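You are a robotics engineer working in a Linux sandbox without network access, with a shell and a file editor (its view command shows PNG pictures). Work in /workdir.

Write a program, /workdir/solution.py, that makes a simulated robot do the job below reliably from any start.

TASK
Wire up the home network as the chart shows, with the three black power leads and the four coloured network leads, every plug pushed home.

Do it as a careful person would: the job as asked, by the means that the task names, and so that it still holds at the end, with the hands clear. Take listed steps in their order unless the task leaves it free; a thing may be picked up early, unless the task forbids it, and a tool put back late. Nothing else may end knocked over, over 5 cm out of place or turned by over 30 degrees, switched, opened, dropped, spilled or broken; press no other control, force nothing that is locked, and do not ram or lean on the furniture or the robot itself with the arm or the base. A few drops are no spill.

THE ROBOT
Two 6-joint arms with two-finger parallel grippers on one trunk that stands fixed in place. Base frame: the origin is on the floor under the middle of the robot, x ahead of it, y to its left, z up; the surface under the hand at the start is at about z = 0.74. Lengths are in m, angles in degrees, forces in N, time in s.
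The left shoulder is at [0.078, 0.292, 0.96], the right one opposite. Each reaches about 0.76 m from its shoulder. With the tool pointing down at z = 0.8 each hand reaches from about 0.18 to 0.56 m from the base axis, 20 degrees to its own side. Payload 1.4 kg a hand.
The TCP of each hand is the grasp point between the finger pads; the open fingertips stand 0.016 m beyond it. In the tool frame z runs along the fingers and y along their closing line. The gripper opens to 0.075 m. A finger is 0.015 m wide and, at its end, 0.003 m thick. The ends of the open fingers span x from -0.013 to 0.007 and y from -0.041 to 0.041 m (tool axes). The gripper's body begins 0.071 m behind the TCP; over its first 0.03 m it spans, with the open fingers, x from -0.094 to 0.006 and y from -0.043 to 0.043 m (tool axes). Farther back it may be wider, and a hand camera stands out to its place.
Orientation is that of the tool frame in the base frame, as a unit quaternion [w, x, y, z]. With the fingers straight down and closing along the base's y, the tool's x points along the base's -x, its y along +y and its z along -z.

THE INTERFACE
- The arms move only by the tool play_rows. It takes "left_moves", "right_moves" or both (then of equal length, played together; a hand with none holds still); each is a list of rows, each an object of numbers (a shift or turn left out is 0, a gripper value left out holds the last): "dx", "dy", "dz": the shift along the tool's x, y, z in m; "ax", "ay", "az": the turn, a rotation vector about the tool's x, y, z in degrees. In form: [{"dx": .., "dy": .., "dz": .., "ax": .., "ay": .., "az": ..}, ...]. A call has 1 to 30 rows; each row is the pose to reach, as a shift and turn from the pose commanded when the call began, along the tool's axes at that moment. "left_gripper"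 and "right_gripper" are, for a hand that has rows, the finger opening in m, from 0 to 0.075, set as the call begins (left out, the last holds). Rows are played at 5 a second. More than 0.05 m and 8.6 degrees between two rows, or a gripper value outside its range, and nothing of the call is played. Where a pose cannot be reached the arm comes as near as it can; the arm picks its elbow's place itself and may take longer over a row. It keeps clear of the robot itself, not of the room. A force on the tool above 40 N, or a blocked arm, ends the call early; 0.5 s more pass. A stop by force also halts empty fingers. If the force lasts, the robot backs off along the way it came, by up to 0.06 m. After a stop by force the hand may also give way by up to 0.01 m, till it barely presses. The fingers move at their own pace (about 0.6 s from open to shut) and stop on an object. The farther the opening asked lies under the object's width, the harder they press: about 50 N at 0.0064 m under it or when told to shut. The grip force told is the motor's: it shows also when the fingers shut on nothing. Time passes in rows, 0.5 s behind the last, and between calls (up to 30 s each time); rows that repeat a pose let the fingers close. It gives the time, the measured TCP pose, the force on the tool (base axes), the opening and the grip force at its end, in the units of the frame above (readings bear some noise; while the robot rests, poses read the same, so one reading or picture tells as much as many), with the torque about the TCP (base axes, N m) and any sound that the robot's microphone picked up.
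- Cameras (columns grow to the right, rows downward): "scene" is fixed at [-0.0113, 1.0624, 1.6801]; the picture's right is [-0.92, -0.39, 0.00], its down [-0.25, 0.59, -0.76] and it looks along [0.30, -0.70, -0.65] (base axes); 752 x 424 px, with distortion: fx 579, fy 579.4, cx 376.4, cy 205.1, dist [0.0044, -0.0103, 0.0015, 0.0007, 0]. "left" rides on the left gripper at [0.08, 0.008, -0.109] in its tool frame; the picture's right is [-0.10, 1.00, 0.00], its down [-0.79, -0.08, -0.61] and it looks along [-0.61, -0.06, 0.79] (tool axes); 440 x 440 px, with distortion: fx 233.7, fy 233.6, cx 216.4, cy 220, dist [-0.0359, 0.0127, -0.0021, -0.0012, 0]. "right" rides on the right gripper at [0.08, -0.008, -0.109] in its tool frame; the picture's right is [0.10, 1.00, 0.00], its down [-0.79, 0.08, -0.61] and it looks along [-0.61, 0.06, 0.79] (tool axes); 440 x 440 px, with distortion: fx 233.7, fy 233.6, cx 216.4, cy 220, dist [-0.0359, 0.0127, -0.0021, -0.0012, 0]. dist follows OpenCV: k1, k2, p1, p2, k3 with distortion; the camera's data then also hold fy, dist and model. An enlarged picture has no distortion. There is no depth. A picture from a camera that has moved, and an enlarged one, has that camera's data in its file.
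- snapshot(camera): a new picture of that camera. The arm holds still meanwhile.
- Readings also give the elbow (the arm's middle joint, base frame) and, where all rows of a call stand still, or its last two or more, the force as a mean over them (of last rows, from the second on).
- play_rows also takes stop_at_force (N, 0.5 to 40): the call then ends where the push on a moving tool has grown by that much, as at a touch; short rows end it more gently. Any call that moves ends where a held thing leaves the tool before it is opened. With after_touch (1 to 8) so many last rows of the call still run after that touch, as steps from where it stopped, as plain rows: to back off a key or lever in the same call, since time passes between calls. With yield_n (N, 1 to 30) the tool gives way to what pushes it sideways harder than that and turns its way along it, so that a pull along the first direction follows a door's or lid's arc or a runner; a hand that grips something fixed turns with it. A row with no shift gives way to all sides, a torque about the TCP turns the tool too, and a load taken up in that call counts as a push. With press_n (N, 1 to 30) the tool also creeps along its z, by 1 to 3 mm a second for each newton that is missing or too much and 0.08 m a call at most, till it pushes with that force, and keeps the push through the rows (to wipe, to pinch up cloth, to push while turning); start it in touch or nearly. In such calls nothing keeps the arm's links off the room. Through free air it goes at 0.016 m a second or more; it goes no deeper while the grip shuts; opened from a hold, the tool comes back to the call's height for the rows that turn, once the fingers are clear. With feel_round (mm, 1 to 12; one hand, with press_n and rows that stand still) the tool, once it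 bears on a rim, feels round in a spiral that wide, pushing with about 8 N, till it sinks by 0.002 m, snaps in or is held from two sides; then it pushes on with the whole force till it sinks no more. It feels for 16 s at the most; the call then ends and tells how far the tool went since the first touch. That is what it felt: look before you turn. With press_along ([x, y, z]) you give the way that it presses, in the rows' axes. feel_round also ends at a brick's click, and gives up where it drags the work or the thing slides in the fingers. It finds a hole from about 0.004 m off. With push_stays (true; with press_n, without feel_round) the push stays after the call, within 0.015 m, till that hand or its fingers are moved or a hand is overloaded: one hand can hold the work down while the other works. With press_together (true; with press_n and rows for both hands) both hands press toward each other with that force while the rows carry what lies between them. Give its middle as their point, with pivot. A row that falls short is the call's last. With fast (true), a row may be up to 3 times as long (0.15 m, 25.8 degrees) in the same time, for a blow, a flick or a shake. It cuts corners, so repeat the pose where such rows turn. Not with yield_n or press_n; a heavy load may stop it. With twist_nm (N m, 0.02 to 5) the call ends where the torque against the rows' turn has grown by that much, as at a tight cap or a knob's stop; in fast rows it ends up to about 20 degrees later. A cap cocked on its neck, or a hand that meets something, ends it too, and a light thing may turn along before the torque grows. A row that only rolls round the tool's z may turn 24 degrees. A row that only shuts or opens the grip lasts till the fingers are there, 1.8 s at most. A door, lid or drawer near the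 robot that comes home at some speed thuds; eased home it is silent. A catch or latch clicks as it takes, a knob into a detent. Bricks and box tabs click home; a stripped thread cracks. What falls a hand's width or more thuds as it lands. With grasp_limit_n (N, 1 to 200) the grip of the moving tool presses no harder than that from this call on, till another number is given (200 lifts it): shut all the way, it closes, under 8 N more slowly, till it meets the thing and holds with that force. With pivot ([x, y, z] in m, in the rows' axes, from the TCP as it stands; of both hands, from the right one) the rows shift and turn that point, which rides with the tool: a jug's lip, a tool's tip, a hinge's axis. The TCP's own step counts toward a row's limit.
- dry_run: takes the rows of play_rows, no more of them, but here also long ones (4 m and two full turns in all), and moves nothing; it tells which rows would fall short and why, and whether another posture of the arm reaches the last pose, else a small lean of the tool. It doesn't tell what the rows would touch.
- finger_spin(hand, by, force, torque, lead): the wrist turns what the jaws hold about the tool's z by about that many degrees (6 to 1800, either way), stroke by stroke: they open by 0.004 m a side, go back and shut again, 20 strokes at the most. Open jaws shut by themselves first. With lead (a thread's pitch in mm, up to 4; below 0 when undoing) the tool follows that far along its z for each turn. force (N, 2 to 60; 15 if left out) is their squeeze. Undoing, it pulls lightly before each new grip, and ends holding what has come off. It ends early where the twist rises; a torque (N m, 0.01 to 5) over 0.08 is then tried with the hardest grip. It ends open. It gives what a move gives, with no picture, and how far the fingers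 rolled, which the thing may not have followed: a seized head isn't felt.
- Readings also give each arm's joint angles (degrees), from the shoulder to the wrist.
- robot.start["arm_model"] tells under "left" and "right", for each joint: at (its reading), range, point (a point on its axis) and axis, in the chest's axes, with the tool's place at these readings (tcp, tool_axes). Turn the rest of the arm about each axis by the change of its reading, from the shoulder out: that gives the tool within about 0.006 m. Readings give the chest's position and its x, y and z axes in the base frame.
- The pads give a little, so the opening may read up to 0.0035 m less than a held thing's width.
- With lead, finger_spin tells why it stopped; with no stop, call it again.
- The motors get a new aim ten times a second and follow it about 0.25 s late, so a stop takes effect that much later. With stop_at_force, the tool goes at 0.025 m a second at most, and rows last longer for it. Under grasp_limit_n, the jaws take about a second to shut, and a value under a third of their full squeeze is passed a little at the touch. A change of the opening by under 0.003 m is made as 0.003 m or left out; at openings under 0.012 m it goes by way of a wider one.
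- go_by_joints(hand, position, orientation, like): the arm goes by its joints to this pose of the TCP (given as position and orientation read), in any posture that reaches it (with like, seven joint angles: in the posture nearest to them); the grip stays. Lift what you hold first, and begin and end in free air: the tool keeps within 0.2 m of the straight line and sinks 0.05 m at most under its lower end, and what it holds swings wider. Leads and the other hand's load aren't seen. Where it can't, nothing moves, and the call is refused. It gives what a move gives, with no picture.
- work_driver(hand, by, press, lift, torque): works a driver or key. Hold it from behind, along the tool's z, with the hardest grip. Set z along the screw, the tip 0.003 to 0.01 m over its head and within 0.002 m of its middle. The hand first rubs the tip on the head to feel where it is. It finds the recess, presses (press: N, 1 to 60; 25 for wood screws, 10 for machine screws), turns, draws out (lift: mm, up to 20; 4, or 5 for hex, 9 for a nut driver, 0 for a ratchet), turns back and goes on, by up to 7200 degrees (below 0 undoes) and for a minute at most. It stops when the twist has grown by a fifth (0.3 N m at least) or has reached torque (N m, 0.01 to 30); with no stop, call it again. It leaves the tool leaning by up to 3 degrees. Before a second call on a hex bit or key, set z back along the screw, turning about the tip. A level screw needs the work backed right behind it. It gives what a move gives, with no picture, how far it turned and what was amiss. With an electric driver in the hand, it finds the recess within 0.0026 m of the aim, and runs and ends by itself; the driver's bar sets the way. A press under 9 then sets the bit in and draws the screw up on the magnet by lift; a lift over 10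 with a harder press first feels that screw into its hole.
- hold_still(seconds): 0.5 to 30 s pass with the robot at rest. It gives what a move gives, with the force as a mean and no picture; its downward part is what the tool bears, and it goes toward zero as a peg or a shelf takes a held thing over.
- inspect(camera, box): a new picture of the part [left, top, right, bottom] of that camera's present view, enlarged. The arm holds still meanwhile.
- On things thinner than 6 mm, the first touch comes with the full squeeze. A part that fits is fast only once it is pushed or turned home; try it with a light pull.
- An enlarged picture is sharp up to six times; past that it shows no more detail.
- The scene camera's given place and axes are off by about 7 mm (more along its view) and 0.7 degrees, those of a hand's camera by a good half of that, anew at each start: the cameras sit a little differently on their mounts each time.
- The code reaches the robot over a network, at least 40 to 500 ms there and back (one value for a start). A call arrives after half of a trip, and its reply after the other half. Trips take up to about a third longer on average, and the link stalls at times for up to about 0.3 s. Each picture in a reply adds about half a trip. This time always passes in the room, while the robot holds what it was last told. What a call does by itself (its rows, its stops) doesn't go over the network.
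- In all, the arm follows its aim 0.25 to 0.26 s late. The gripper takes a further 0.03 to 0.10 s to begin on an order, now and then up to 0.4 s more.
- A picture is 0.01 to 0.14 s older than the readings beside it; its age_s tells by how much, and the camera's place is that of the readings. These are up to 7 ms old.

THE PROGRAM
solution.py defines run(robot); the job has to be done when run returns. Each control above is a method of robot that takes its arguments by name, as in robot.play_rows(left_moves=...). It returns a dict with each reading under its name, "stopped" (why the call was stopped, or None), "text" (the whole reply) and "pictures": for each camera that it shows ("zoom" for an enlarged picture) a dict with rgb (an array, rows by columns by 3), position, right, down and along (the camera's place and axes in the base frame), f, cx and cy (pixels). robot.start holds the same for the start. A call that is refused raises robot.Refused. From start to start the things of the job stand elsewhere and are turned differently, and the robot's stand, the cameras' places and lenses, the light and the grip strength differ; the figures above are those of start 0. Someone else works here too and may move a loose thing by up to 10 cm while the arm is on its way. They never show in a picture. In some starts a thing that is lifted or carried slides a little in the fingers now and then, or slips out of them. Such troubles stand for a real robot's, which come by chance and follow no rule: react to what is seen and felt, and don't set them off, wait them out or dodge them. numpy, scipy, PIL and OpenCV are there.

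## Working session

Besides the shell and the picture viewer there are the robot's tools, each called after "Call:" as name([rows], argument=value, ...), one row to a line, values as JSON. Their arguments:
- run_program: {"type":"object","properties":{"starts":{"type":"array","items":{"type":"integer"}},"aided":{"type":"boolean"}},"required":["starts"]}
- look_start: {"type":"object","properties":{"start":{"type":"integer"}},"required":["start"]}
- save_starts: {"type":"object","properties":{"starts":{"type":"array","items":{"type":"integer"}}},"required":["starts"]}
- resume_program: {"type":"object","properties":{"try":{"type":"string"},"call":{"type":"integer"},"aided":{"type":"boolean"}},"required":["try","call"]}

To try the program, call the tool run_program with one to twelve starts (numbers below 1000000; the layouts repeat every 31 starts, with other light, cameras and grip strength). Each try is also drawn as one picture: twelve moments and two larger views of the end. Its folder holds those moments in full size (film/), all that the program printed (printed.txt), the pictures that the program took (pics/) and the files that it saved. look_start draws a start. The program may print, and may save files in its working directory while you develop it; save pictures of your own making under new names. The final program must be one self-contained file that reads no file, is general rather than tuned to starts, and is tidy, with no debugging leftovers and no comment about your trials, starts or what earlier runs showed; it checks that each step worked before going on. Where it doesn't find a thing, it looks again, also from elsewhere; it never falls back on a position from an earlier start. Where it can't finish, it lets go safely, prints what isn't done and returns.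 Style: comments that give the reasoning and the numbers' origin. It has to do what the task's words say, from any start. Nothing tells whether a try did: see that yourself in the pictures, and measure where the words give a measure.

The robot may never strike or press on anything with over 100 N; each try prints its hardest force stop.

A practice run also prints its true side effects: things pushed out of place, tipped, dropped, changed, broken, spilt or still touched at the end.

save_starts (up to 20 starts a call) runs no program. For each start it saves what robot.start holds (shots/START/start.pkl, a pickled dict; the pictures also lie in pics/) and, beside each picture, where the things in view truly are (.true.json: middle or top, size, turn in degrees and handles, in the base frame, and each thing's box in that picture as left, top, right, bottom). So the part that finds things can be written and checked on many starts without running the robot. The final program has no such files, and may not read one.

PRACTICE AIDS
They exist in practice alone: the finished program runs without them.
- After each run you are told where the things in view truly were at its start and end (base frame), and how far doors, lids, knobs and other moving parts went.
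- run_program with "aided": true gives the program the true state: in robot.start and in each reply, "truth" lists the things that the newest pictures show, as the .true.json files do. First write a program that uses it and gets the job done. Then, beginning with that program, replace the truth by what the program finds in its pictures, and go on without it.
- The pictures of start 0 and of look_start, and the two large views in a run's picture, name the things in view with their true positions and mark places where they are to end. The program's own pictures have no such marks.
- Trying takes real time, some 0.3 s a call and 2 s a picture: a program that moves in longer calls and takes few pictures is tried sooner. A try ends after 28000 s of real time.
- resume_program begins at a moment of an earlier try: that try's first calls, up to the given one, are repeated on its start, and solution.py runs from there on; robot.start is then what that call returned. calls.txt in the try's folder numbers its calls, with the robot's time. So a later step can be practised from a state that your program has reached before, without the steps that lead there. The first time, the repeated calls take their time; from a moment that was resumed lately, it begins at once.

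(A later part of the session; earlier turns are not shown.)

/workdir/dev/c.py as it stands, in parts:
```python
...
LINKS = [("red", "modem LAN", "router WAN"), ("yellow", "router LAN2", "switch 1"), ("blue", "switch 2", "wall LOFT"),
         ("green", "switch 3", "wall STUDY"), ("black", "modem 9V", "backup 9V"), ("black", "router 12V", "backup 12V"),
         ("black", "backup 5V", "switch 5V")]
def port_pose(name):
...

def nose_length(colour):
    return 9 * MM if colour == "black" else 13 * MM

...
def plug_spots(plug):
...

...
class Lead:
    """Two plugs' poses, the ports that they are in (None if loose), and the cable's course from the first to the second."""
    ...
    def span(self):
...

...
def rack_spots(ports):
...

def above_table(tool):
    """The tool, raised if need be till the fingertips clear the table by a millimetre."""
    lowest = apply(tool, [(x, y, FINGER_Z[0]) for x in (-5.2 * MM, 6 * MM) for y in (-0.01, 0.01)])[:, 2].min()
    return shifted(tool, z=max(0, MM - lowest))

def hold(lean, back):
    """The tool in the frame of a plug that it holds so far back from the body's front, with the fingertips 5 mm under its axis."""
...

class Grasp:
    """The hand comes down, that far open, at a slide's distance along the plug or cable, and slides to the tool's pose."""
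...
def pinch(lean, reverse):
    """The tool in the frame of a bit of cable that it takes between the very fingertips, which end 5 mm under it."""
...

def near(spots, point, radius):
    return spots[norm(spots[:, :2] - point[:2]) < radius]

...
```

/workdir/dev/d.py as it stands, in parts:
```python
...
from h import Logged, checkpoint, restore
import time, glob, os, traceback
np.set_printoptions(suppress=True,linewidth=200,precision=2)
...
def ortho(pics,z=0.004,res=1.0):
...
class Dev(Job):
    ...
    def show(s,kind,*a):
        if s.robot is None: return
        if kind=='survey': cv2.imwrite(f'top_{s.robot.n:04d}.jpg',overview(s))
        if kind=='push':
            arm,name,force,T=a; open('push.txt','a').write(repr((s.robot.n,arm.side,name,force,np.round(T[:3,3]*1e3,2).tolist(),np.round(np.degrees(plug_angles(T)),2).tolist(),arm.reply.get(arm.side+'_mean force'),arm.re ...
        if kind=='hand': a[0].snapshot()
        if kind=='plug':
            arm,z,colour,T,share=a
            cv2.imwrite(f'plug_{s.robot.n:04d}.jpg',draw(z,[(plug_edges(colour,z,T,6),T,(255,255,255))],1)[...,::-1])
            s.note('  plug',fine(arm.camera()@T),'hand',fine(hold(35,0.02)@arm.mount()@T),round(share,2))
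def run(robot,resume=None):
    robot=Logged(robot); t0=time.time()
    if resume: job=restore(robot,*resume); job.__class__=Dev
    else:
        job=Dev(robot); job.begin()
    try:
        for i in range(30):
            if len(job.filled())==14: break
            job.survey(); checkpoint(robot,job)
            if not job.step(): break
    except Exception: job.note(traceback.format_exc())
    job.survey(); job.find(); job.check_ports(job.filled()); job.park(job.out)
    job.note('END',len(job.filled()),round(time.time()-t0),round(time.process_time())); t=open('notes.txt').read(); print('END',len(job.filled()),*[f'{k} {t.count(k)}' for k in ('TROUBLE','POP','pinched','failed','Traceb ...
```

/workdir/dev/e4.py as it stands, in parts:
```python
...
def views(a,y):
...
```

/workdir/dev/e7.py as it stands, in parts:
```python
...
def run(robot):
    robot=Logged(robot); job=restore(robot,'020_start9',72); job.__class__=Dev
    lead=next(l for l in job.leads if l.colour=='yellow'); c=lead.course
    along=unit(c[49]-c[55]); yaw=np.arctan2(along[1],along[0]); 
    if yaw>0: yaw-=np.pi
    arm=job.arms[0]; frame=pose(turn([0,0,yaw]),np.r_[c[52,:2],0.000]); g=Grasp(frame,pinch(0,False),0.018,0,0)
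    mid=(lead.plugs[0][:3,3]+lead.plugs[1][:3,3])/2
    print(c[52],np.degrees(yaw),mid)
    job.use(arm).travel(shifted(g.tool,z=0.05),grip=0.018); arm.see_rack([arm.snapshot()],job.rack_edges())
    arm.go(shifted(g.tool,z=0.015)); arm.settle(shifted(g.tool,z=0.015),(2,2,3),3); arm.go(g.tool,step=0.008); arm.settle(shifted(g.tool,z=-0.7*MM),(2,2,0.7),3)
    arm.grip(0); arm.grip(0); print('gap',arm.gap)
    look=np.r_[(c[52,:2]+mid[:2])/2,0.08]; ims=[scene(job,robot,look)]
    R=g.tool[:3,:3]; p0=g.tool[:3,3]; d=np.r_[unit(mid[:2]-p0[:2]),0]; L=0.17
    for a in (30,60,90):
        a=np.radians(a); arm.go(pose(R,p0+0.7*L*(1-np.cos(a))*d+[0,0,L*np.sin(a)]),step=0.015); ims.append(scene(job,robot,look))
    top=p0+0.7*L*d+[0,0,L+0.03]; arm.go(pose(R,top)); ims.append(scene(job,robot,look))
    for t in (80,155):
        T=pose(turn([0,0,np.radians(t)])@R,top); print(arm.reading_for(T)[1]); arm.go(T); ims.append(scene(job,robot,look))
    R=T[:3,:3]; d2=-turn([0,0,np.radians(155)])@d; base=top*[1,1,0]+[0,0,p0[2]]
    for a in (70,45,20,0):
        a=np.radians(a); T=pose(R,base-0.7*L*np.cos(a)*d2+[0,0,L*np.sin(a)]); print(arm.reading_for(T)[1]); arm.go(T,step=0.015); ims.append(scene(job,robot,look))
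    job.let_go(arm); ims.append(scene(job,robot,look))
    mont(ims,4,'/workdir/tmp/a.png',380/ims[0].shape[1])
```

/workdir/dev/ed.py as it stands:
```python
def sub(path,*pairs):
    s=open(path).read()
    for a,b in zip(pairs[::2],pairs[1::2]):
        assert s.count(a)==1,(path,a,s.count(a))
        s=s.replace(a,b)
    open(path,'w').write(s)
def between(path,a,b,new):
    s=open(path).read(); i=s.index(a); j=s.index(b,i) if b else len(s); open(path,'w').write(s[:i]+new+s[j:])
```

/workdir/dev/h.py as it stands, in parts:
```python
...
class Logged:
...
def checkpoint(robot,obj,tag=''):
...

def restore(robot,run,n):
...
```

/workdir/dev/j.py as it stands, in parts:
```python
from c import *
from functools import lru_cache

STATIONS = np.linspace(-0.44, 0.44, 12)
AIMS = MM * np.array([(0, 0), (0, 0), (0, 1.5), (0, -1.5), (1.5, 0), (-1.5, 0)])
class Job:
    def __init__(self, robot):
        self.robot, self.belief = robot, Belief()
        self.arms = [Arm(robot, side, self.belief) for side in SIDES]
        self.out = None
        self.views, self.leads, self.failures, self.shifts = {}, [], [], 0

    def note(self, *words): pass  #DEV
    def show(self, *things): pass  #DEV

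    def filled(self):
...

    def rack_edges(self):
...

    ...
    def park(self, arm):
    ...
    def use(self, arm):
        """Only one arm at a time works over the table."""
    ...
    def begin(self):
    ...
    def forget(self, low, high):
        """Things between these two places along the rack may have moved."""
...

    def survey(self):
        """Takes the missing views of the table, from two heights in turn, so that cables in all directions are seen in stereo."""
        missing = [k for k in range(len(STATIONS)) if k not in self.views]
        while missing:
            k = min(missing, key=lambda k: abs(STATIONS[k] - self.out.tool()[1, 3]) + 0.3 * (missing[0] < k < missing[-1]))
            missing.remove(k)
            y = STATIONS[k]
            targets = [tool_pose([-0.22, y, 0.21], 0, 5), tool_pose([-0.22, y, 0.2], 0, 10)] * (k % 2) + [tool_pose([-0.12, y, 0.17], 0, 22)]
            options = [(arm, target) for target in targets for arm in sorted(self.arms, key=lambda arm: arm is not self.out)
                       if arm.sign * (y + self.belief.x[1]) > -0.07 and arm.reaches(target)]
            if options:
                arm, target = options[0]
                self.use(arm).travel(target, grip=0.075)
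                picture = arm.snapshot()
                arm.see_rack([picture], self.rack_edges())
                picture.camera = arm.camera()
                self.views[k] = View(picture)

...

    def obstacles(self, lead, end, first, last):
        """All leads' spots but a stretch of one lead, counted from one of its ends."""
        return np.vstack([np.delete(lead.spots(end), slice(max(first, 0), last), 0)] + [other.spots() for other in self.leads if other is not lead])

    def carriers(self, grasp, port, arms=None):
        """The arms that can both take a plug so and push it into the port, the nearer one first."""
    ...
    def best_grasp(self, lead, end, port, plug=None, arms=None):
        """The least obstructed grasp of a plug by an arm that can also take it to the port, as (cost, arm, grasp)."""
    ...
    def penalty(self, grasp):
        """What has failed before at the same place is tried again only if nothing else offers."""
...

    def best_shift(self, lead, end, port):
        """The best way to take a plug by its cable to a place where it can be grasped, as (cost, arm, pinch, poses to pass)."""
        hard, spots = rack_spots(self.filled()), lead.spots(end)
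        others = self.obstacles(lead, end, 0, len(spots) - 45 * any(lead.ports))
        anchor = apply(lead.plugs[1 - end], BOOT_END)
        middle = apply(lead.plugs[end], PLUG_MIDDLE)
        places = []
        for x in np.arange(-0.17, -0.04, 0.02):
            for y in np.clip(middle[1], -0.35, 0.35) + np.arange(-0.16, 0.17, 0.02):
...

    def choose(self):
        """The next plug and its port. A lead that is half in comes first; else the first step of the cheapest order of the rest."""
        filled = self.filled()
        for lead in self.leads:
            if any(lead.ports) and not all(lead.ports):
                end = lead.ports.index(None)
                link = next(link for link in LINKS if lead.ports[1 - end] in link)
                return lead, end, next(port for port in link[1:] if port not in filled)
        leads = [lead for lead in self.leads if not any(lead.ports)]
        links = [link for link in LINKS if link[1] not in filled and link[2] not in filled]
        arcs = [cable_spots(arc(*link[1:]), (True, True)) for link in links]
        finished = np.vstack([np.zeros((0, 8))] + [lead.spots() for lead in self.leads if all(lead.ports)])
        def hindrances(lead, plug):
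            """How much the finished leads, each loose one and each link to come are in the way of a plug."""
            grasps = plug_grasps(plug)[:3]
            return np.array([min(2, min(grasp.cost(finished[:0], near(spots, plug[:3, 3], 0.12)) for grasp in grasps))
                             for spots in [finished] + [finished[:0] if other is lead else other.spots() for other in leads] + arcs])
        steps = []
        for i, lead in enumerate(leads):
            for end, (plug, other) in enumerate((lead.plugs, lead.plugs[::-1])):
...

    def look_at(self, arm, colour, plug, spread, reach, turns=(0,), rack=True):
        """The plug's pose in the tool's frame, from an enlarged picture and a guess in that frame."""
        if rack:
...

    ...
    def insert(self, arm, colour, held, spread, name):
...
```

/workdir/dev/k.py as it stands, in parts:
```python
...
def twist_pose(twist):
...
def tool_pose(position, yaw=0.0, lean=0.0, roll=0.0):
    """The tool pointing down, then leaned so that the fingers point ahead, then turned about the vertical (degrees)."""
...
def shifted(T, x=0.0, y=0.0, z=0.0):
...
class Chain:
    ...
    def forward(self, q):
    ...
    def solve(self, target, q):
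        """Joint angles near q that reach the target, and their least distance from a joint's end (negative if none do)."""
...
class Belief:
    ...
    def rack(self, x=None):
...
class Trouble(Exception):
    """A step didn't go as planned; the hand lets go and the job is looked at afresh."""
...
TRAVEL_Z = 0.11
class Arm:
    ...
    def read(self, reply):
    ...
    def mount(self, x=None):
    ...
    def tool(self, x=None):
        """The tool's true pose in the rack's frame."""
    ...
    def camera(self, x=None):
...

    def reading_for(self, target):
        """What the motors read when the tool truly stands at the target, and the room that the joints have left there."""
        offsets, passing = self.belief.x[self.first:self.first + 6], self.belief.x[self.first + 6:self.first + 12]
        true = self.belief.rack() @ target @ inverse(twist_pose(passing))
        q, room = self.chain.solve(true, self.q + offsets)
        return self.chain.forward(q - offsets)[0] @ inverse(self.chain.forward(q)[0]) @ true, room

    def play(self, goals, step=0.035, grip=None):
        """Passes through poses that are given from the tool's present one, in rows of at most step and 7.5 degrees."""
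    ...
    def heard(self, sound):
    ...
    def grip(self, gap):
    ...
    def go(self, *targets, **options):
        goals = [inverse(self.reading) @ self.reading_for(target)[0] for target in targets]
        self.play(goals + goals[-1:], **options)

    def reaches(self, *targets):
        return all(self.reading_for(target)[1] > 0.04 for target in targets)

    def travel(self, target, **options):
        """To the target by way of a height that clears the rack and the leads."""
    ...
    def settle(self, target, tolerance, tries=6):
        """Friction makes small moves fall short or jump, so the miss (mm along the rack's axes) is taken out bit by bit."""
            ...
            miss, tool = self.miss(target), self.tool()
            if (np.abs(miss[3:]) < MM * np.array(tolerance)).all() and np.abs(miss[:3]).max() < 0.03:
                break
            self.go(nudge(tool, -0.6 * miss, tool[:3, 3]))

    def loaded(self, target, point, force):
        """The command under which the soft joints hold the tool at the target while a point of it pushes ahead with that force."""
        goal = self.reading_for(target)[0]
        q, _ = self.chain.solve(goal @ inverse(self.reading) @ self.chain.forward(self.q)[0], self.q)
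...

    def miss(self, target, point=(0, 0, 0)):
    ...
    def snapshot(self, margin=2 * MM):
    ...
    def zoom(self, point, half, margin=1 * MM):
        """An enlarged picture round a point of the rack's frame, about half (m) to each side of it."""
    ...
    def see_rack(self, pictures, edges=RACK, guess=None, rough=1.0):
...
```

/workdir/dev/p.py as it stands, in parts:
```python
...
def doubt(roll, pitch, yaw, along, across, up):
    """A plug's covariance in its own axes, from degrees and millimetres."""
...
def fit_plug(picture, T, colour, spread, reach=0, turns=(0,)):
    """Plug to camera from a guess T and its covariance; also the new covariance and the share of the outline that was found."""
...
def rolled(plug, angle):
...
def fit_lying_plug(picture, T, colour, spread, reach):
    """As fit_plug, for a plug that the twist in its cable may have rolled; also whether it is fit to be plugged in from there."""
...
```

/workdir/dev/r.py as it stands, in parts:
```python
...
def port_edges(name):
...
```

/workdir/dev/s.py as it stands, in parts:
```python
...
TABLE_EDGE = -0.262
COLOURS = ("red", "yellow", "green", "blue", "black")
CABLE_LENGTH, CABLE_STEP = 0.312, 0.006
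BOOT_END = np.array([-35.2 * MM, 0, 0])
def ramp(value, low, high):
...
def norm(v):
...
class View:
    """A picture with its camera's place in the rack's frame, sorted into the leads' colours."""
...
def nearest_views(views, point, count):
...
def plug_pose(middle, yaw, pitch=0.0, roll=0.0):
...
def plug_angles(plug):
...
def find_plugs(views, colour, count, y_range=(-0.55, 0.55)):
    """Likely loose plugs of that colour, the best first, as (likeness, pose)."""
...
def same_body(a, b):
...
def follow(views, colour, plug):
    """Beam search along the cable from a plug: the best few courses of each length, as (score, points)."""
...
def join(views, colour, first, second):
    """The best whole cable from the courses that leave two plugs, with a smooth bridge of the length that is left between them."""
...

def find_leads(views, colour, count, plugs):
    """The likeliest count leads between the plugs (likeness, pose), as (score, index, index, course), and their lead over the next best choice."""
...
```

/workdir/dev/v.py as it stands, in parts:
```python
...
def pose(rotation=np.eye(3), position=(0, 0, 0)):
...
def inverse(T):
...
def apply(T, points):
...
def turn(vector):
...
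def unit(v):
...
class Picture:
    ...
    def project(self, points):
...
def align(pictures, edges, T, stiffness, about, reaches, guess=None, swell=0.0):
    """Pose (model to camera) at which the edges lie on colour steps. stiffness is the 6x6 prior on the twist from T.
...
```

View /workdir/tmp/a.png

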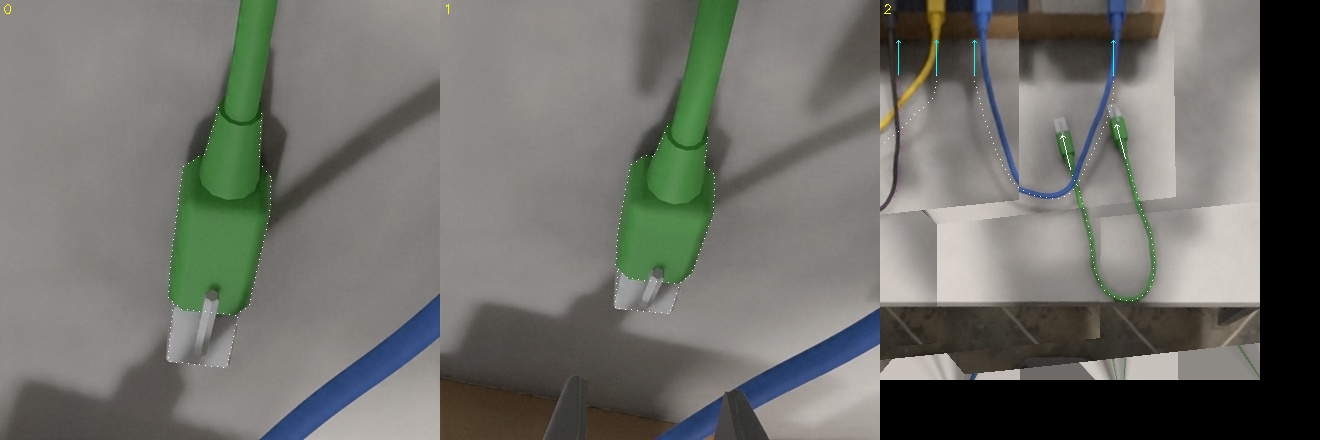

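```bash
cd /workdir/dev; cp j.py j_old.py
python - <<'E'
from ed import *
sub('k.py','''    def reading_for(self, target):
        """What the motors read when the tool truly stands at the target, and the room that the joints have left there."""
        offsets, passing = self.belief.x[self.first:self.first + 6], self.belief.x[self.first + 6:self.first + 12]
        true = self.belief.rack() @ target @ inverse(twist_pose(passing))
        q, room = self.chain.solve(true, self.q + offsets)
        return self.chain.forward(q - offsets)[0] @ inverse(self.chain.forward(q)[0]) @ true, room
''','''    def reading_for(self, target):
        """What the motors read when the tool truly stands at the target."""
        offsets, passing = self.belief.x[self.first:self.first + 6], self.belief.x[self.first + 6:self.first + 12]
        true = self.belief.rack() @ target @ inverse(twist_pose(passing))
        q, _ = self.chain.solve(true, self.q + offsets)
        return self.chain.forward(q - offsets)[0] @ inverse(self.chain.forward(q)[0]) @ true
''',
'self.reading_for(target)[0] for target','self.reading_for(target) for target',
'''        return all(self.reading_for(target)[1] > 0.04 for target in targets)
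''','''        """Whether the arm can pass these poses one after the other."""
        q = self.q + self.belief.x[self.first:self.first + 6]
        for target in targets:
            q, room = self.chain.solve(self.belief.rack() @ target, q)
            if room < 0.04:
                return False
        return True
''',
'''            if (np.abs(miss[3:]) < MM * np.array(tolerance)).all() and np.abs(miss[:3]).max() < 0.03:
''','''            if (np.abs(miss[3:]) < MM * np.array(tolerance)).all() and np.abs(miss[:3]).max() < 0.03 or np.linalg.norm(self.force) > 12:
''',
'goal = self.reading_for(target)[0]','goal = self.reading_for(target)',
'self.reading_for(target)[0]','XX') if False else None
s=open('k.py').read()
for a,b in [('''        """What the motors read when the tool truly stands at the target, and the room that the joints have left there."""''','''        """What the motors read when the tool truly stands at the target."""'''),
('q, room = self.chain.solve(true, self.q + offsets)','q, _ = self.chain.solve(true, self.q + offsets)'),
('@ true, room\n','@ true\n'),
('self.reading_for(target)[0] for target','self.reading_for(target) for target'),
('''        return all(self.reading_for(target)[1] > 0.04 for target in targets)
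''','''        """Whether the arm can pass these poses one after the other."""
        q = self.q + self.belief.x[self.first:self.first + 6]
        for target in targets:
            q, room = self.chain.solve(self.belief.rack() @ target, q)
            if room < 0.04:
                return False
        return True
'''),
('np.abs(miss[:3]).max() < 0.03:','np.abs(miss[:3]).max() < 0.03 or np.linalg.norm(self.force) > 12:'),
('goal = self.reading_for(target)[0]','goal = self.reading_for(target)')]:
    assert s.count(a)==1,a
    s=s.replace(a,b)
open('k.py','w').write(s)
sub('c.py','''    """The tool, raised if need be till the fingertips clear the table by a millimetre."""
    lowest = apply(tool, [(x, y, FINGER_Z[0]) for x in (-5.2 * MM, 6 * MM) for y in (-0.01, 0.01)])[:, 2].min()
    return shifted(tool, z=max(0, MM - lowest))
''','''    """The tool, raised if need be till the fingertips clear the table by a millimetre."""
    tips = apply(tool, [(x, y, FINGER_Z[0]) for x in (-5.2 * MM, 6 * MM) for y in (-0.01, 0.01)])
    return shifted(tool, z=max(0, MM - tips[:, 2].min()) * (tips[:, 0].max() > TABLE_EDGE - 0.012))
''')
E
grep -n "reading_for" j.py k.py
python - <<'E'
import sys; sys.path.insert(0,'/workdir/dev')
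from d import *
# table edge position per layout, in the rack frame
for run in sorted(glob.glob('/workdir/runs/020_*')+glob.glob('/workdir/runs/018_*'))[::3]:
    try: n=int(sorted(glob.glob(run+'/ck_*.pkl'))[0][-8:-4]); job=restore(None,run.split('/')[-1],n)
    except Exception as e: continue
    im=ortho([v.picture for v in job.views.values()],0.0).astype(float).mean(2); prof=np.median(im[:,200:760],1); g=prof[2:]-prof[:-2]; k=200+np.argmin(g[200:]); print(run[-9:],40-k-1,np.round(job.belief.x[:2],3),end=' | ')
E
```

```text
j.py:287:            command, trail = arm.reading_for(arm.tool())[0], []
k.py:136:    def reading_for(self, target):
k.py:173:        goals = [inverse(self.reading) @ self.reading_for(target) for target in targets]
k.py:201:        goal = self.reading_for(target)
18_start0 -260 [0.46 0.08] | 8_start13 -261 [0.5  0.02] | 18_start3 -261 [0.55 0.04] | 18_start7 -260 [0.55 0.13] | 0_start15 -261 [0.51 0.09] | 0_start18 -260 [ 0.5  -0.07] | 0_start21 -261 [0.5  0.12] | 20_start9 -261 [ 0.55 -0.04] | 
```

```bash
cd /workdir/dev; python - <<'E'
from ed import *
sub('c.py','''till the fingertips clear the table by a millimetre."""''','''till the fingertips just clear the table."""''','max(0, MM - tips[:, 2].min())','max(0, 0.3 * MM - tips[:, 2].min())',
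'def near(spots','''def squared(held):
    """A plug's pose in the tool's frame, rolled till its sides face the pads."""
    across = unit(np.cross(np.cross(held[:3, 0], [0, 1, 0]), held[:3, 0]))
    return pose(np.c_[held[:3, 0], across, np.cross(held[:3, 0], across)], held[:3, 3])

def near(spots''')
between('s.py','def find_leads',None,'''def find_leads(views, colour, count, plugs, seated):
    """The likeliest count leads between the plugs (likeness, pose), as (score, index, index, course). The first few plugs are seated,
    each of another lead. Also the margin over the best choice that gives one of these another partner."""
    courses = [follow(views, colour, plug) for _, plug in plugs]
    leads = []
    for a, b in combinations(range(len(plugs)), 2):
        if b >= seated and not same_body(plugs[a][1], plugs[b][1]):
            score, course = join(nearest_views(views, (plugs[a][1][:3, 3] + plugs[b][1][:3, 3]) / 2, 7), colour, courses[a], courses[b])
            if course is not None:
                leads.append((score + (plugs[a][0] + plugs[b][0]) / 2, a, b, course))
    choices = []
    for choice in combinations(sorted(leads, key=lambda lead: -lead[0])[:30], count):
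        ends = [end for lead in choice for end in lead[1:3]]
        if (len(set(ends)) == len(ends) and set(ends) >= set(range(seated))
                and not any(same_body(plugs[a][1], plugs[b][1]) for a, b in combinations(ends, 2))):
            choices.append((sum(lead[0] for lead in choice), sorted(choice, key=lambda lead: lead[1])))
    if not choices:
        return [], 0
    top, best = max(choices, key=lambda choice: choice[0])
    rivals = [score for score, choice in choices if not all(same_body(plugs[a[2]][1], plugs[b[2]][1]) for a, b in zip(best[:seated], choice))]
    return best, top - max(rivals, default=0)
''')
sub('j.py','self.views, self.leads, self.failures, self.shifts = {}, [], [], 0','''self.views, self.sweeps, self.leads, self.upright = {}, 0, [], set()
        self.failures, self.shifts, self.setbacks = [], 0, 0''',
'] * (k % 2) + [','] * ((k + self.sweeps) % 2) + [',
'''    def survey(self):''','''    def forget_all(self):
        """Anything may have moved; the next survey looks from other places, too."""
        self.views, self.sweeps = {}, self.sweeps + 1

    def place_camera(self, targets, **options):
        """Takes a hand to the first of these poses that one reaches on its own side of the table, and looks at the rack from there."""
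        for target in targets:
            for arm in sorted(self.arms, key=lambda arm: arm is not self.out):
                if arm.sign * (target[1, 3] + self.belief.x[1]) > -0.07 and arm.reaches(target):
                    self.use(arm).travel(target, grip=0.075)
                    arm.see_rack([arm.snapshot()], self.rack_edges())
                    return arm
        return None

    def survey(self):''')
between('j.py','            options = [(arm, target) for target in targets','    def obstacles','''            arm = self.place_camera(targets)
            if arm:
                arm.wide.camera = arm.camera()  #DEV
                self.views[k] = View(arm.wide)

    def find(self):
        """Finds all leads anew in the views; the plugs that are home are known. Tells whether all were found beyond doubt."""
        views, leads, sure = list(self.views.values()), [], True
        seated = [port_pose(name) for name in self.filled()]
        for colour in COLOURS:
            known = [lead for lead in self.leads if lead.colour == colour]
            for lead in known:
                if all(lead.ports):
                    course = join(views, colour, *(follow(views, colour, plug) for plug in lead.plugs))[1]
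                    leads.append(Lead(colour, lead.plugs, lead.ports, lead.course if course is None else course))
            known = [lead for lead in known if not all(lead.ports)]
            count = sum(link[0] == colour for link in LINKS) - sum(lead.colour == colour for lead in leads)
            if count:
                ports = [port for lead in known for port in lead.ports if port]
                plugs = [(1.0, port_pose(port)) for port in ports]
                plugs += [(0.8, plug) for lead in known for plug, port in zip(lead.plugs, lead.ports) if not port and in_mouth(plug)]
                plugs += [(score, plug) for score, plug in find_plugs(views, colour, 12 if colour == "black" else 6)
                          if not any(same_body(plug, other) for other in seated)]
                found, margin = find_leads(views, colour, count, plugs, len(ports))
                if not found or ports and margin < 0.3 or min(f[0] for f in found) < 1.0: self.note("find", colour, [round(f[0], 2) for f in found], round(margin, 2))  #DEV
                ports += [None] * len(plugs)
                leads += [Lead(colour, (plugs[a][1], plugs[b][1]), (ports[a], ports[b]), course) for _, a, b, course in found] or known
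                sure &= margin > 0.1 and min(lead[0] for lead in found) > 0.6
        self.leads = leads
        self.show("survey")  #DEV
        return sure

''')
sub('j.py','def place_camera(self, targets, **options):','def place_camera(self, targets):')
sub('c.py','def nose_length','''def in_mouth(plug):
    """Whether a plug that isn't home still hangs in a port."""
    return plug[0, 3] > -0.014 and abs(plug[2, 3] - PORT_Z) < 0.006

def nose_length''')
between('j.py','    def best_shift','    def choose','''    def crowding(self, plug, hard, soft):
        """How hard it would be to grasp a plug laid there; it may come to lie some way off, so it wants room all round."""
        grasp, around = Grasp(plug, hold(35, 0.02), 0.028, 0, 0), near(soft, plug[:3, 3], 0.1)
        room = norm(plug_spots(plug)[:, None, :2] - around[:, :2]).min(0) - around[:, 3]
        return grasp.cost(near(hard, plug[:3, 3], 0.15), around) + 0.06 * ramp(room, 0.024, 0.008).sum() + self.penalty(grasp)

    def free_places(self, lead, end, port, hard, soft):
        """Where a plug could be laid, to be taken to the port from there: the best first, as (cost, plug)."""
        anchor, middle = apply(lead.plugs[1 - end], BOOT_END), apply(lead.plugs[end], PLUG_MIDDLE)
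        places = []
        for x, y, yaw in product(np.arange(-0.17, -0.04, 0.02), np.clip(middle[1], -0.35, 0.35) + np.arange(-0.16, 0.17, 0.02), (-0.45, 0, 0.45)):
            plug = plug_pose(np.array([x, y, 6 * MM]), yaw)
            run = apply(plug, BOOT_END)[:2] - anchor[:2]
            if norm(run) < 0.25 or not any(lead.ports):
                bend = norm(plug[:2, 0] - unit(run + [0.2, 0]))
                places.append((self.crowding(plug, hard, soft) + 0.5 * bend ** 2 + 1.5 * abs(y - PORTS[port]) + 1.5 * norm(plug[:2, 3] - middle[:2]), plug))
        return [(cost, plug) for cost, plug in sorted(places, key=lambda place: place[0])[:60]
                if any(self.carriers(Grasp(plug, hold(35, 0.02), 0.028, 0, 0), port))]

    def pinches(self, lead, end, indices, ideal, hard):
        """The ways to take the cable at these of its spots, the best first, as (cost, index, frame, grasp, arm)."""
        spots, found = lead.spots(end), []
        for index in indices:
            along = unit(spots[index - 3, :3] - spots[index + 3, :3])
            frame = pose(turn([0, 0, np.arctan2(along[1], along[0])]), spots[index, :3] - [0, 0, 3 * MM])
            around = near(self.obstacles(lead, end, index - 18, index + 18), frame[:3, 3], 0.12)
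            for lean, reverse in product((0, 14), (False, True)):
                grasp = Grasp(frame, pinch(lean, reverse), 0.018, 0, 0.012 * abs(index - ideal) + 0.01 * lean + 2 * along[2] ** 2)
                found.append((grasp.cost(near(hard, frame[:3, 3], 0.2), around) + self.penalty(grasp), index, frame, grasp))
        for cost, index, frame, grasp in sorted(found, key=lambda option: option[0]):
            for arm in self.arms:
                if arm.reaches(shifted(grasp.tool, z=0.09), grasp.tool):
                    yield cost, index, frame, grasp, arm

    def best_shift(self, lead, end, port):
        """The best way to take a plug by its cable to a place where it can be grasped, as (cost, arm, pinch, poses to pass)."""
        hard, soft = rack_spots(self.filled()), self.obstacles(lead, end, 0, -45 if any(lead.ports) else None)
        anchor, places = apply(lead.plugs[1 - end], BOOT_END), self.free_places(lead, end, port, hard, soft)
        best = (np.inf, None, None, None)
        for pinch_cost, index, frame, grasp, arm in self.pinches(lead, end, range(18, 66, 3), 18, hard):
            for place_cost, plug in places:
                # Lifted, the stretch before the pinch straightens; the stretch behind it must still reach round to the other plug.
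                spot = plug @ pose(position=[0.009 - 0.003 * index, 0, 0])
                if pinch_cost + place_cost >= best[0] or spot[0, 3] < TABLE_EDGE + 0.03:
                    continue
                if any(lead.ports) and norm(spot[:3, 3] - anchor) + 0.06 > CABLE_LENGTH - 0.003 * (index - 15):
                    continue
                down = Grasp(spot, grasp.holding, 0.014, 0, 0)
                cost = pinch_cost + place_cost + 0.3 * down.cost(near(hard, spot[:3, 3], 0.2), near(soft, spot[:3, 3], 0.12))
                back = shifted(grasp.tool, *(-0.015 * frame[:2, 0]), 0.012)
                path = [back, shifted(back, z=0.065 - frame[2, 3]), shifted(down.tool, *(0.015 * spot[:2, 0]), 0.075), shifted(down.tool, z=0.02), down.tool]
                if cost < best[0] and arm.reaches(*path):
                    best = (cost, arm, grasp, path)
        return best

    def best_flip(self, lead):
        """As best_shift, to turn a loose lead over. Hung from its middle, a lead takes its own flat U, 0.19 long with the plugs 0.054 apart;
        turned round and drawn back onto the table, it lies the other way up."""
        hard, soft = rack_spots(self.filled()), self.obstacles(lead, 0, 0, None)
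        middle = (lead.plugs[0][:3, 3] + lead.plugs[1][:3, 3]) / 2
        places = []
        for x, y, yaw in product((-0.07, -0.1, -0.13), np.clip(middle[1] + np.arange(-0.2, 0.21, 0.02), -0.38, 0.38), (-0.4, 0, 0.4)):
            place = pose(turn([0, 0, yaw]), [x, y, 6 * MM])
            crowding = sum(min(2, self.crowding(place @ pose(position=[0, side, 0]), hard, soft)) for side in (-0.027, 0.027))
            places.append((0.5 * crowding + 1.5 * abs(y - middle[1]) + 0.5 * abs(yaw) + 3 * abs(x + 0.08), place))
        best = (np.inf, None, None, None)
        for pinch_cost, _, frame, grasp, arm in self.pinches(lead, 0, range(58, 77, 3), 67, hard):
            towards = unit((middle - frame[:3, 3]) * [1, 1, 0])
            rise = [shifted(grasp.tool, z=0.02), shifted(grasp.tool, *(0.025 * towards[:2]), 0.1 - frame[2, 3])]
            for place_cost, place in sorted(places, key=lambda place: place[0])[:30]:
                if pinch_cost + place_cost >= best[0]:
                    break
                apex = place @ pose(turn([0, 0, -np.pi / 2 * np.sign(np.cross(towards, frame[:3, 0])[2])]), [-0.175, 0, 0])
                down = above_table(apex @ grasp.holding)
                lay = [shifted(down, *(ahead * place[:2, 0]), z) for ahead, z in ((0.07, 0.12), (0.02, 0.05), (0, 0.005))]
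                first, last = rise[1][:3, 3] + 0.04 * towards, down[:3, 3] + 0.14 * place[:3, 0]
                angle = plug_angles(inverse(frame) @ apex)[0]
                # So high up, the wrist reaches only with the tool leaning ahead.
                for whole, lean in product((angle, angle - 2 * np.pi * np.sign(angle)), (0.15, 0.35, 0.55)):
                    hang = [pose(turn([0, -lean, 0]) @ turn([0, 0, share * whole]) @ grasp.tool[:3, :3], np.r_[(first + share * (last - first))[:2], 0.21])
                            for share in (0, 0.33, 0.67, 1)]
                    if arm.reaches(*rise, *hang, *lay):
                        best = (pinch_cost + place_cost, arm, grasp, rise + hang + lay)
                        break
        return best

''')
sub('j.py','from functools import lru_cache','from functools import lru_cache\nfrom itertools import product')
between('j.py','    def look_at',None,'''    def sight(self, arm, colour, plug, spread, reach):
        """A lying plug's pose and covariance from an enlarged picture, and whether it lies the right way up."""
        picture = arm.zoom(apply(plug, PLUG_MIDDLE), 0.04)
        fitted, spread, share, upright = fit_lying_plug(picture, inverse(arm.camera()) @ plug, colour, spread, reach)
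        self.show("plug", arm, picture, colour, fitted, share)  #DEV
        if share < 0.4:
            raise Trouble(f"a {colour} plug isn't where it was seen")
        return arm.camera() @ fitted, spread, upright

    def lies_upright(self, lead):
        """Whether either plug of a loose network lead shows its latch."""
        for plug in lead.plugs:
            x, y, _ = apply(plug, PLUG_MIDDLE)
            arm = self.place_camera([tool_pose([x + 0.01 + 0.001 * lean, y, 0.1], 0, lean) for lean in (10, 20, 30, 0)])
            if arm is None or self.sight(arm, lead.colour, *lying(plug), 7.5 * MM)[2]:
                return True
        return False

    def take(self, arm, grasp):
        """Comes down on a grasp and shuts the fingers. The last 3 mm go straight down: leaning fingertips that slide on the table jam."""
        entry, over = shifted(grasp.entry, z=3 * MM), shifted(grasp.tool, z=3 * MM)
        arm.go(shifted(entry, z=0.027), shifted(entry, z=0.011), grip=grasp.gap)
        arm.settle(shifted(entry, z=0.011), (3, 1.5, 3), 3)
        arm.go(entry, over, step=0.008)
        arm.settle(over, (1.5, 1.2, 3), 3)
        arm.settle(grasp.tool, (3, 2.5, 0.7), 5)
        arm.grip(0)
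        arm.grip(0)
        self.note("shut", arm.gap, np.round(arm.miss(grasp.tool)[3:] / MM, 1), arm.force)  #DEV

    def pick(self, lead, end, port, arm, grasp):
        """Takes a plug; gives its pose in the tool's frame and the covariance of that."""
        colour, (plug, spread) = lead.colour, lying(lead.plugs[end])
        self.use(arm).travel(shifted(grasp.tool, z=0.09), grip=0.04)
        for height in (0.09, 0.035):
            if height < 0.09:
                arm.go(shifted(grasp.tool, z=height), grip=grasp.gap)
            arm.see_rack([arm.snapshot()], self.rack_edges())
            plug, spread, upright = self.sight(arm, colour, plug, spread + doubt(2, 0.5, 0.5, 0.6, 0.6, 0.4), height / 12)
            if height == 0.09 and not upright:
                self.upright.discard(colour)
                self.failures += [grasp.tool[:3, 3]] * 2
                raise Trouble(f"a {colour} plug doesn't lie latch up")
            level = plug_pose(apply(plug, PLUG_MIDDLE), *plug_angles(plug)[:2])
            cost, _, grasp = self.best_grasp(lead, end, port, level, [arm])
            if grasp is None:
                raise Trouble("no grasp fits the plug as it lies")
        self.note("grasp", round(cost, 2), grasp.gap, grasp.slide, grasp.price)  #DEV
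        self.take(arm, grasp)
        # The pads sink in by 1.2 mm. A square power plug that lay on an edge may be held across its corners.
        askew = colour == "black" and abs(np.sin(2 * plug_angles(plug)[2])) > 0.4 and 12 * MM < arm.gap < 15.8 * MM
        if not askew and abs(arm.gap - (10.8 if colour == "black" else 12.8) * MM) > 1.2 * MM:
            raise Trouble("the fingers didn't shut on the plug's sides")
        # The pads centre the plug and turn it square to them.
        held = inverse(arm.tool()) @ plug
        axis = unit(held[:3, 0] * [1, 0, 1])
        held = squared(pose(np.c_[axis, axis, axis], apply(held, PLUG_MIDDLE) * [1, 0, 1] - PLUG_MIDDLE[0] * axis))
        if in_mouth(plug):
            arm.go(shifted(arm.tool(), -0.025), step=0.005)
            arm.sounds.clear()
        lead.plugs[end] = shifted(plug, -0.025)
        now = shifted(arm.tool() @ held, -0.01, 0, 0.03)
        arm.go(now @ inverse(held), pose(now[:3, :3], [min(now[0, 3], -0.06), now[1, 3], 0.08]) @ inverse(held))
        return rolled(held, np.pi / 4 * askew), doubt(1 + 9 * askew, 4, 1, 1.5, 0.5, 1.5)

    def measure(self, arm, colour, held, spread, y):
        """The held plug's pose and covariance anew, or None. Nose down it stands out against the table; the rack is as dark as a black plug."""
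        for x, z, pitch in ((-0.1, 0.08, -0.5), (-0.14, 0.09, -0.35), (-0.06, 0.055, 0)):
            target = plug_pose(np.array([x, y, z]), 0, pitch) @ inverse(squared(held))
            if arm.reaches(target):
                arm.go(target)
                picture = arm.zoom(apply(arm.tool() @ held, PLUG_MIDDLE), 0.04)
                for doubted, reach in ((spread + doubt(0.5, 2, 0.5, 0.7, 0.3, 0.7), 3 * MM), (spread + doubt(1, 10, 1, 4, 0.3, 4), 7 * MM)):
                    fitted, narrowed, share = fit_plug(picture, inverse(arm.mount()) @ held, colour, doubted, reach)
                    self.show("plug", arm, picture, colour, fitted, share)  #DEV
                    if share > 0.65:
                        return arm.mount() @ fitted, narrowed
        return None

    def push(self, arm, held, port, nose):
        """Pushes the plug in with a growing force, and tells whether it snapped home; else it is drawn out again."""
        def at(x):
            return shifted(port, x) @ inverse(held)
        arm.settle(at(-nose - 0.002), (1.2, 0.6, 0.6), 8)
        arm.sounds = [sound for sound in arm.sounds if "snap" not in sound]
        command = arm.reading_for(arm.tool())
        trail = []  #DEV
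        for x, force in ((5 * MM - nose, 0), (-0.4 * nose, 4), (-MM, 8), (MM, 12), (3 * MM, 16), (5 * MM, 20), (6 * MM, 24), (7 * MM, 28), (8 * MM, 32)):
            pushing = arm.loaded(at(x), held[:3, 3], force)
            arm.play([inverse(command) @ pushing] * 3)
            command, depth = pushing, (arm.tool() @ held)[0, 3] + nose
            trail.append(np.round(((arm.tool() @ held)[:3, 3] - port[:3, 3]) / MM, 1).tolist())  #DEV
            # The arm's flex reads as up to 0.35 mm a newton; a nose that has come no farther than that stands on the rim.
            if arm.heard("snap") or force >= 12 and depth < force * 0.35 * MM:
                break
        home = arm.heard("snap")
        self.note("push", "HOME" if home else "failed", force, trail[2:4], trail[-1], arm.force)  #DEV
        ease = ((2, 0.6), (2, 0.3), (2, 0), (2, 0)) if home else ((-2, 0.6), (-6, 0.3), (-12, 0), (-20, 0))
        arm.play([inverse(command) @ arm.loaded(at(x * MM), held[:3, 3], share * force) for x, share in ease])
        if not home:
            arm.go(at(-0.03), at(-0.055))
        return home

    def insert(self, arm, colour, held, spread, name):
        port, nose, blind = port_pose(name), nose_length(colour), 0
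        for dy, dz in AIMS:
            seen = self.measure(arm, colour, held, spread, PORTS[name])
            held, spread = seen or (held, spread)
            blind += seen is None
            if blind > 2:
                break
            aim, square = shifted(port, 0, dy, dz), squared(held)
            arm.go(*(shifted(aim, x, 0, z) @ inverse(square) for x, z in ((-0.065, 0.03), (-0.05, 0.005), (-nose - 0.005, 0))))
            arm.see_rack([arm.snapshot(), arm.zoom(port[:3, 3], 0.075)], self.rack_edges())
            if self.push(arm, square, aim, nose):
                return
        raise Trouble(f"the plug won't go into {name}")

    def put_down(self, arm, lead, end, port):
        """Lays a held plug where it can be taken again."""
        places = self.free_places(lead, end, port, rack_spots(self.filled()), self.obstacles(lead, end, 0, -45))
        back = shifted(arm.tool(), min(0, -0.07 - arm.tool()[0, 3]))
        for _, plug in places:
            down = shifted(plug @ hold(35, 0.02), z=3 * MM)
            path = [back, shifted(back, z=max(0, 0.08 - back[2, 3])), shifted(down, z=0.06), down]
            if arm.reaches(*path):
                return arm.go(*path, step=0.015)

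    def let_go(self, arm):
        arm.grip(max(arm.gap, 0.024))
        here = arm.tool()
        arm.go(shifted(here, -0.005, 0, 0.03), shifted(here, -0.03, 0, max(0.06, TRAVEL_Z - here[2, 3])))

    def plug_in(self, lead, end, port, arm, grasp):
        held, spread = self.pick(lead, end, port, arm, grasp)
        try:
            self.insert(arm, lead.colour, held, spread, port)
        except Trouble:
            if arm.gap > 6 * MM:
                self.put_down(arm, lead, end, port)
            raise
        lead.plugs[end], lead.ports[end] = port_pose(port), port
        self.shifts = self.setbacks = 0

    def carry_cable(self, arm, grasp, path):
        self.use(arm).travel(shifted(grasp.tool, z=0.05), grip=grasp.gap)
        arm.see_rack([arm.snapshot()], self.rack_edges())
        self.take(arm, grasp)
        if not 1.2 * MM < arm.gap < 5.5 * MM:
            raise Trouble("the fingers didn't shut on the cable")
        for target in path: arm.go(target, step=0.015); self.show("scene", arm)  #DEV
        self.note("laid", arm.gap)  #DEV

    def check_ports(self, popped):
        """Looks whether the plugs are still home; if one was heard to come out, the farthest out counts as loose in any case."""
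        looks = []
        for name in sorted(self.filled(), key=lambda name: PORTS[name] * -self.out.sign):
            lead, port = next(lead for lead in self.leads if name in lead.ports), port_pose(name)
            arm = self.place_camera([tool_pose([-0.05, PORTS[name], 0.14], 0, lean) for lean in (25, 35)])
            if arm is None:
                continue
            picture, T = arm.zoom(apply(port, PLUG_MIDDLE), 0.04), inverse(arm.camera())
            fitted, _, share = max((fit_plug(picture, T @ rolled(port, roll), lead.colour, doubt(3, 1, 1, 4, 0.7, 0.5), 6 * MM)
                                    for roll in ((0, np.pi / 4) if lead.colour == "black" else (0,))), key=lambda fit: fit[2])
            empty = align([picture], port_edges(name), T, np.diag([1e6] * 3 + [3e5] * 3), apply(T, port[:3, 3]), [5, 3])[2]
            plug = shifted(port, -0.05) if empty > 0.75 and share < 0.5 else arm.camera() @ fitted
            self.show("plug", arm, picture, lead.colour, fitted, share)  #DEV
            self.note("port", name, np.round((inverse(T @ port) @ fitted)[:3, 3] / MM, 1), round(share, 2), "empty", round(empty, 2))  #DEV
            looks.append((plug[0, 3], lead, lead.ports.index(name), plug))
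        for rank, (x, lead, end, plug) in enumerate(sorted(looks, key=lambda look: look[0])):
            if x < -3 * MM or popped and rank == 0:
                self.note("LOOSE", lead.ports[end])  #DEV
                lead.plugs[end], lead.ports[end] = plug, None
                self.forget_all()

    def disturb(self, lead, y):
        """A lead is about to be taken towards y; the loose ones that it may drag along have to be looked at again, too."""
        low, high = lead.span()
        low, high = min(low, y - 0.06), max(high, y + 0.06)
        spans = [(low, high)] + [(a, b) for a, b in (other.span() for other in self.leads if not all(other.ports)) if a < high and b > low]
        self.forget(min(a for a, _ in spans) - 0.02, max(b for _, b in spans) + 0.02)

    def plan(self):
        """The next thing to do, as the lead, its plug's end and port, the arm, the grasp and (if that is on the cable) the poses to pass."""
        loose = [lead for lead in self.leads if lead.colour != "black" and not any(lead.ports) and lead.colour not in self.upright]
        for lead in sorted(loose, key=lambda lead: lead.plugs[0][1, 3] * -self.out.sign):
            if self.lies_upright(lead):
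                self.upright.add(lead.colour)
                continue
            cost, arm, grasp, path = self.best_flip(lead)
            self.note("FLIP", lead.colour, round(cost, 2), *([arm.side, np.round(grasp.tool[:3, 3] / MM), np.round(path[-1][:3, 3] / MM)] if arm else []))  #DEV
            if grasp:
                return lead, None, None, arm, grasp, path
        lead, end, port = self.choose()
        cost, arm, grasp = self.best_grasp(lead, end, port)
        self.note("PLAN", lead.colour, port, arm and arm.side, round(cost, 2), lead.plugs[end], "other", lead.plugs[1 - end])  #DEV
        if cost > 0.6 + 0.4 * self.shifts and not in_mouth(lead.plugs[end]):
            shift = self.best_shift(lead, end, port)
            self.note("shift", round(shift[0], 2), *([shift[1].side, np.round(shift[2].tool[:3, 3] / MM), round(shift[2].price, 2), np.round(shift[3][-1][:3, 3] / MM)] if shift[1] else []))  #DEV
            if shift[0] < cost + 0.5:
                self.shifts += 1
                return lead, end, port, *shift[1:]
        if grasp is None:
            raise Trouble(f"the {lead.colour} plug for {port} lies out of reach")
        return lead, end, port, arm, grasp, None

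    def step(self):
        """Looks, and then plugs one plug in or lays one lead better."""
        self.survey()
        if not self.find():
            self.forget_all()
            self.survey()
            self.find()
        lead, end, port, arm, grasp, path = self.plan()
        self.disturb(lead, path[-1][1, 3] if path else PORTS[port])
        try:
            if path:
                self.carry_cable(arm, grasp, path)
            else:
                self.plug_in(lead, end, port, arm, grasp)
        except Trouble:
            self.failures.append(grasp.tool[:3, 3])
            raise
        finally:
            self.let_go(arm)

    def work(self):
        """Goes on till all plugs are seen to be home, or till nothing has come of many steps."""
        for _ in range(70):
            try:
                popped = any(arm.heard("pop") for arm in self.arms)
                if popped or len(self.filled()) == 2 * len(LINKS):
                    if popped: self.note("POP")  #DEV
                    for arm in self.arms:
                        arm.sounds.clear()
                    self.check_ports(popped)
                if len(self.filled()) == 2 * len(LINKS) or self.setbacks > 12:
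                    return
                self.setbacks += 1
                self.survey(); self.show("checkpoint")  #DEV
                self.step()
            except Trouble as trouble:
                self.note("TROUBLE", str(trouble)[:90])  #DEV
                self.forget_all()
''')
sub('j.py','''        for lead in self.leads:
            if any(lead.ports) and not all(lead.ports):
''','''        leads = [lead for lead in self.leads if not any(lead.ports)]
        for lead in self.leads:
            if any(lead.ports) and not all(lead.ports) and not (leads and self.setbacks > 8):
''','''        leads = [lead for lead in self.leads if not any(lead.ports)]
        links =''','''        if not leads:
            raise Trouble("a lead wasn't found")
        links =''')
sub('c.py','def nose_length','''def lying(plug):
    """A plug as the survey found it, with its covariance; one that is that low and level lies flat on the table."""
    yaw, pitch, _ = plug_angles(plug)
    if plug[2, 3] < 9 * MM and abs(pitch) < 0.15:
        plug = plug_pose(np.r_[apply(plug, PLUG_MIDDLE)[:2], 6.5 * MM], yaw)
    return plug, doubt(5, 4, 6, 3, 3, 1.2 + 0.1 * (plug[2, 3] / MM - 6))

def nose_length''')
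between('d.py',"        if kind=='push':","        if kind=='plug':","""        if kind=='checkpoint': checkpoint(s.robot,s)
        if kind=='scene' and SCENE:
            if not hasattr(s,'scene'): s.scene=Picture(s.robot.snapshot(camera='scene')['pictures']['scene'])
            p=s.scene; at=a[0].tool()[:3,3]*[0.5,1,0]+[-0.08,0,0.08]; L=apply(inverse(p.reported)@s.belief.rack(),at); c=p.project(L); r=0.17/np.linalg.norm(L)*p.focal[0]
            c=np.clip(c,r,[752-r,424-r]); cv2.imwrite(f'scene_{s.robot.n:04d}.jpg',cv2.resize(s.robot.inspect(camera='scene',box=[int(c[0]-r),int(c[1]-r),int(c[0]+r),int(c[1]+r)])['pictures']['zoom']['rgb'][...,::-1],(360,360)))
""")
sub('d.py',"round(share,2))","round(share,2),*([f'latch {P.DEBUG_LATCH.pop():.2f}'] if P.DEBUG_LATCH else []))","import time,","import p as P\nP.DEBUG_LATCH=[]; SCENE=False\nimport time,")
between('d.py','def run(',None,'''def revive(robot,run,n):
    job=restore(robot,run,n); job.__class__=Dev
    for k,v in dict(sweeps=0,upright=set(),setbacks=0).items(): job.__dict__.setdefault(k,v)
    return job
def run(robot,resume=None,steps=None):
    robot=Logged(robot); t0=time.time()
    if resume: job=revive(robot,*resume)
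    else:
        job=Dev(robot); job.begin()
    try:
        if steps:
            for i in range(steps):
                job.survey(); checkpoint(robot,job)
                try: job.step()
                except Trouble as e: job.note('TROUBLE',e); job.forget_all()
        else: job.work()
        job.survey(); job.find(); job.park(job.out)
    except Exception: job.note(traceback.format_exc())
    job.note('END',len(job.filled()),round(time.time()-t0),round(time.process_time())); t=open('notes.txt').read(); print('END',len(job.filled()),*[f'{k} {t.count(k)}' for k in ('TROUBLE','POP','LOOSE','FLIP','laid','failed','Traceback') if k in t])
''')
E
cat > t23.py <<'E'
from d import *
for run,cols in (('020_start9',('yellow','blue')),('020_start18',('green',)),('018_start6',('red',))):
    job=revive(None,run,72); t=time.time(); print(run,job.find(),time.time()-t)
    for l in job.leads:
        if l.colour in cols:
            t=time.time(); c,arm,g,path=job.best_flip(l); print(l.colour,c,arm and arm.side,time.time()-t)
            if arm:
                for T in [g.tool]+path: print('  ',np.round(T[:3,3]*1e3),np.round(T[:3,2],2),np.round(np.degrees(np.arctan2(-T[0,1],T[1,1]))))
    l,e,port=job.choose(); t=time.time(); s=job.best_shift(l,e,port); print(s[0],time.time()-t)
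E
python t23.py
```

```text
020_start9 True 5.69477391242981
yellow 0.0960893000317965 left 1.761422872543335
   [-260.   10.   18.] [ 0.  0. -1.] 61.0
   [-260.   10.   38.] [ 0.  0. -1.] 61.0
   [-235.    3.  115.] [ 0.  0. -1.] 61.0
   [-197.   -7.  210.] [ 0.52  0.   -0.85] 56.0
   [-166.   -9.  210.] [ 0.52  0.   -0.85] 9.0
   [-135.  -12.  210.] [ 0.52  0.   -0.85] -36.0
   [-105.  -14.  210.] [ 0.52  0.   -0.85] -90.0
   [-175.  -14.  138.] [ 0.  0. -1.] -90.0
   [-225.  -14.   68.] [ 0.  0. -1.] -90.0
   [-245.  -14.   23.] [ 0.  0. -1.] -90.0
blue 0.12216791151277691 right 0.408097505569458
   [-316. -199.   14.] [ 0.  0. -1.] 98.0
   [-316. -199.   34.] [ 0.  0. -1.] 98.0
   [-291. -196.  112.] [ 0.  0. -1.] 98.0
   [-251. -190.  210.] [ 0.15  0.   -0.99] 98.0
   [-203. -205.  210.] [ 0.15  0.   -0.99] 36.0
   [-153. -221.  210.] [ 0.15  0.   -0.99] -28.0
   [-105. -236.  210.] [ 0.15  0.   -0.99] -90.0
   [-175. -236.  138.] [ 0.  0. -1.] -90.0
   [-225. -236.   68.] [ 0.  0. -1.] -90.0
   [-245. -236.   23.] [ 0.  0. -1.] -90.0
0.09603039202468405 0.9556930065155029
020_start18 True 6.200103998184204
green 0.062161613612923425 right 0.39945220947265625
   [-318. -292.   11.] [ 0.  0. -1.] -105.0
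   [-318. -292.   31.] [ 0.  0. -1.] -105.0
   [-294. -299.  112.] [ 0.  0. -1.] -105.0
   [-256. -310.  210.] [ 0.15  0.   -0.99] -105.0
   [-206. -319.  210.] [ 0.15  0.   -0.99] -40.0
   [-155. -329.  210.] [ 0.15  0.   -0.99] 25.0
   [-105. -338.  210.] [ 0.15  0.   -0.99] 90.0
   [-175. -338.  138.] [ 0.  0. -1.] 90.0
   [-225. -338.   68.] [ 0.  0. -1.] 90.0
   [-245. -338.   23.] [ 0.  0. -1.] 90.0
0.044238448929861646 0.9341566562652588
018_start6 True 6.036558389663696
red 0.2998649844257319 left 0.4022243022918701
   [-189.  265.   63.] [ 0.  0. -1.] 27.0
   [-189.  265.   83.] [ 0.  0. -1.] 27.0
   [-166.  274.  112.] [ 0.  0. -1.] 27.0
   [-129.  290.  210.] [ 0.15  0.   -0.99] 26.0
   [-121.  314.  210.] [ 0.15  0.   -0.99] -12.0
   [-113.  339.  210.] [ 0.15  0.   -0.99] -51.0
   [-105.  363.  210.] [ 0.15  0.   -0.99] -90.0
   [-175.  363.  138.] [ 0.  0. -1.] -90.0
   [-225.  363.   68.] [ 0.  0. -1.] -90.0
   [-245.  363.   23.] [ 0.  0. -1.] -90.0
0.05408795497663652 0.9654474258422852
```

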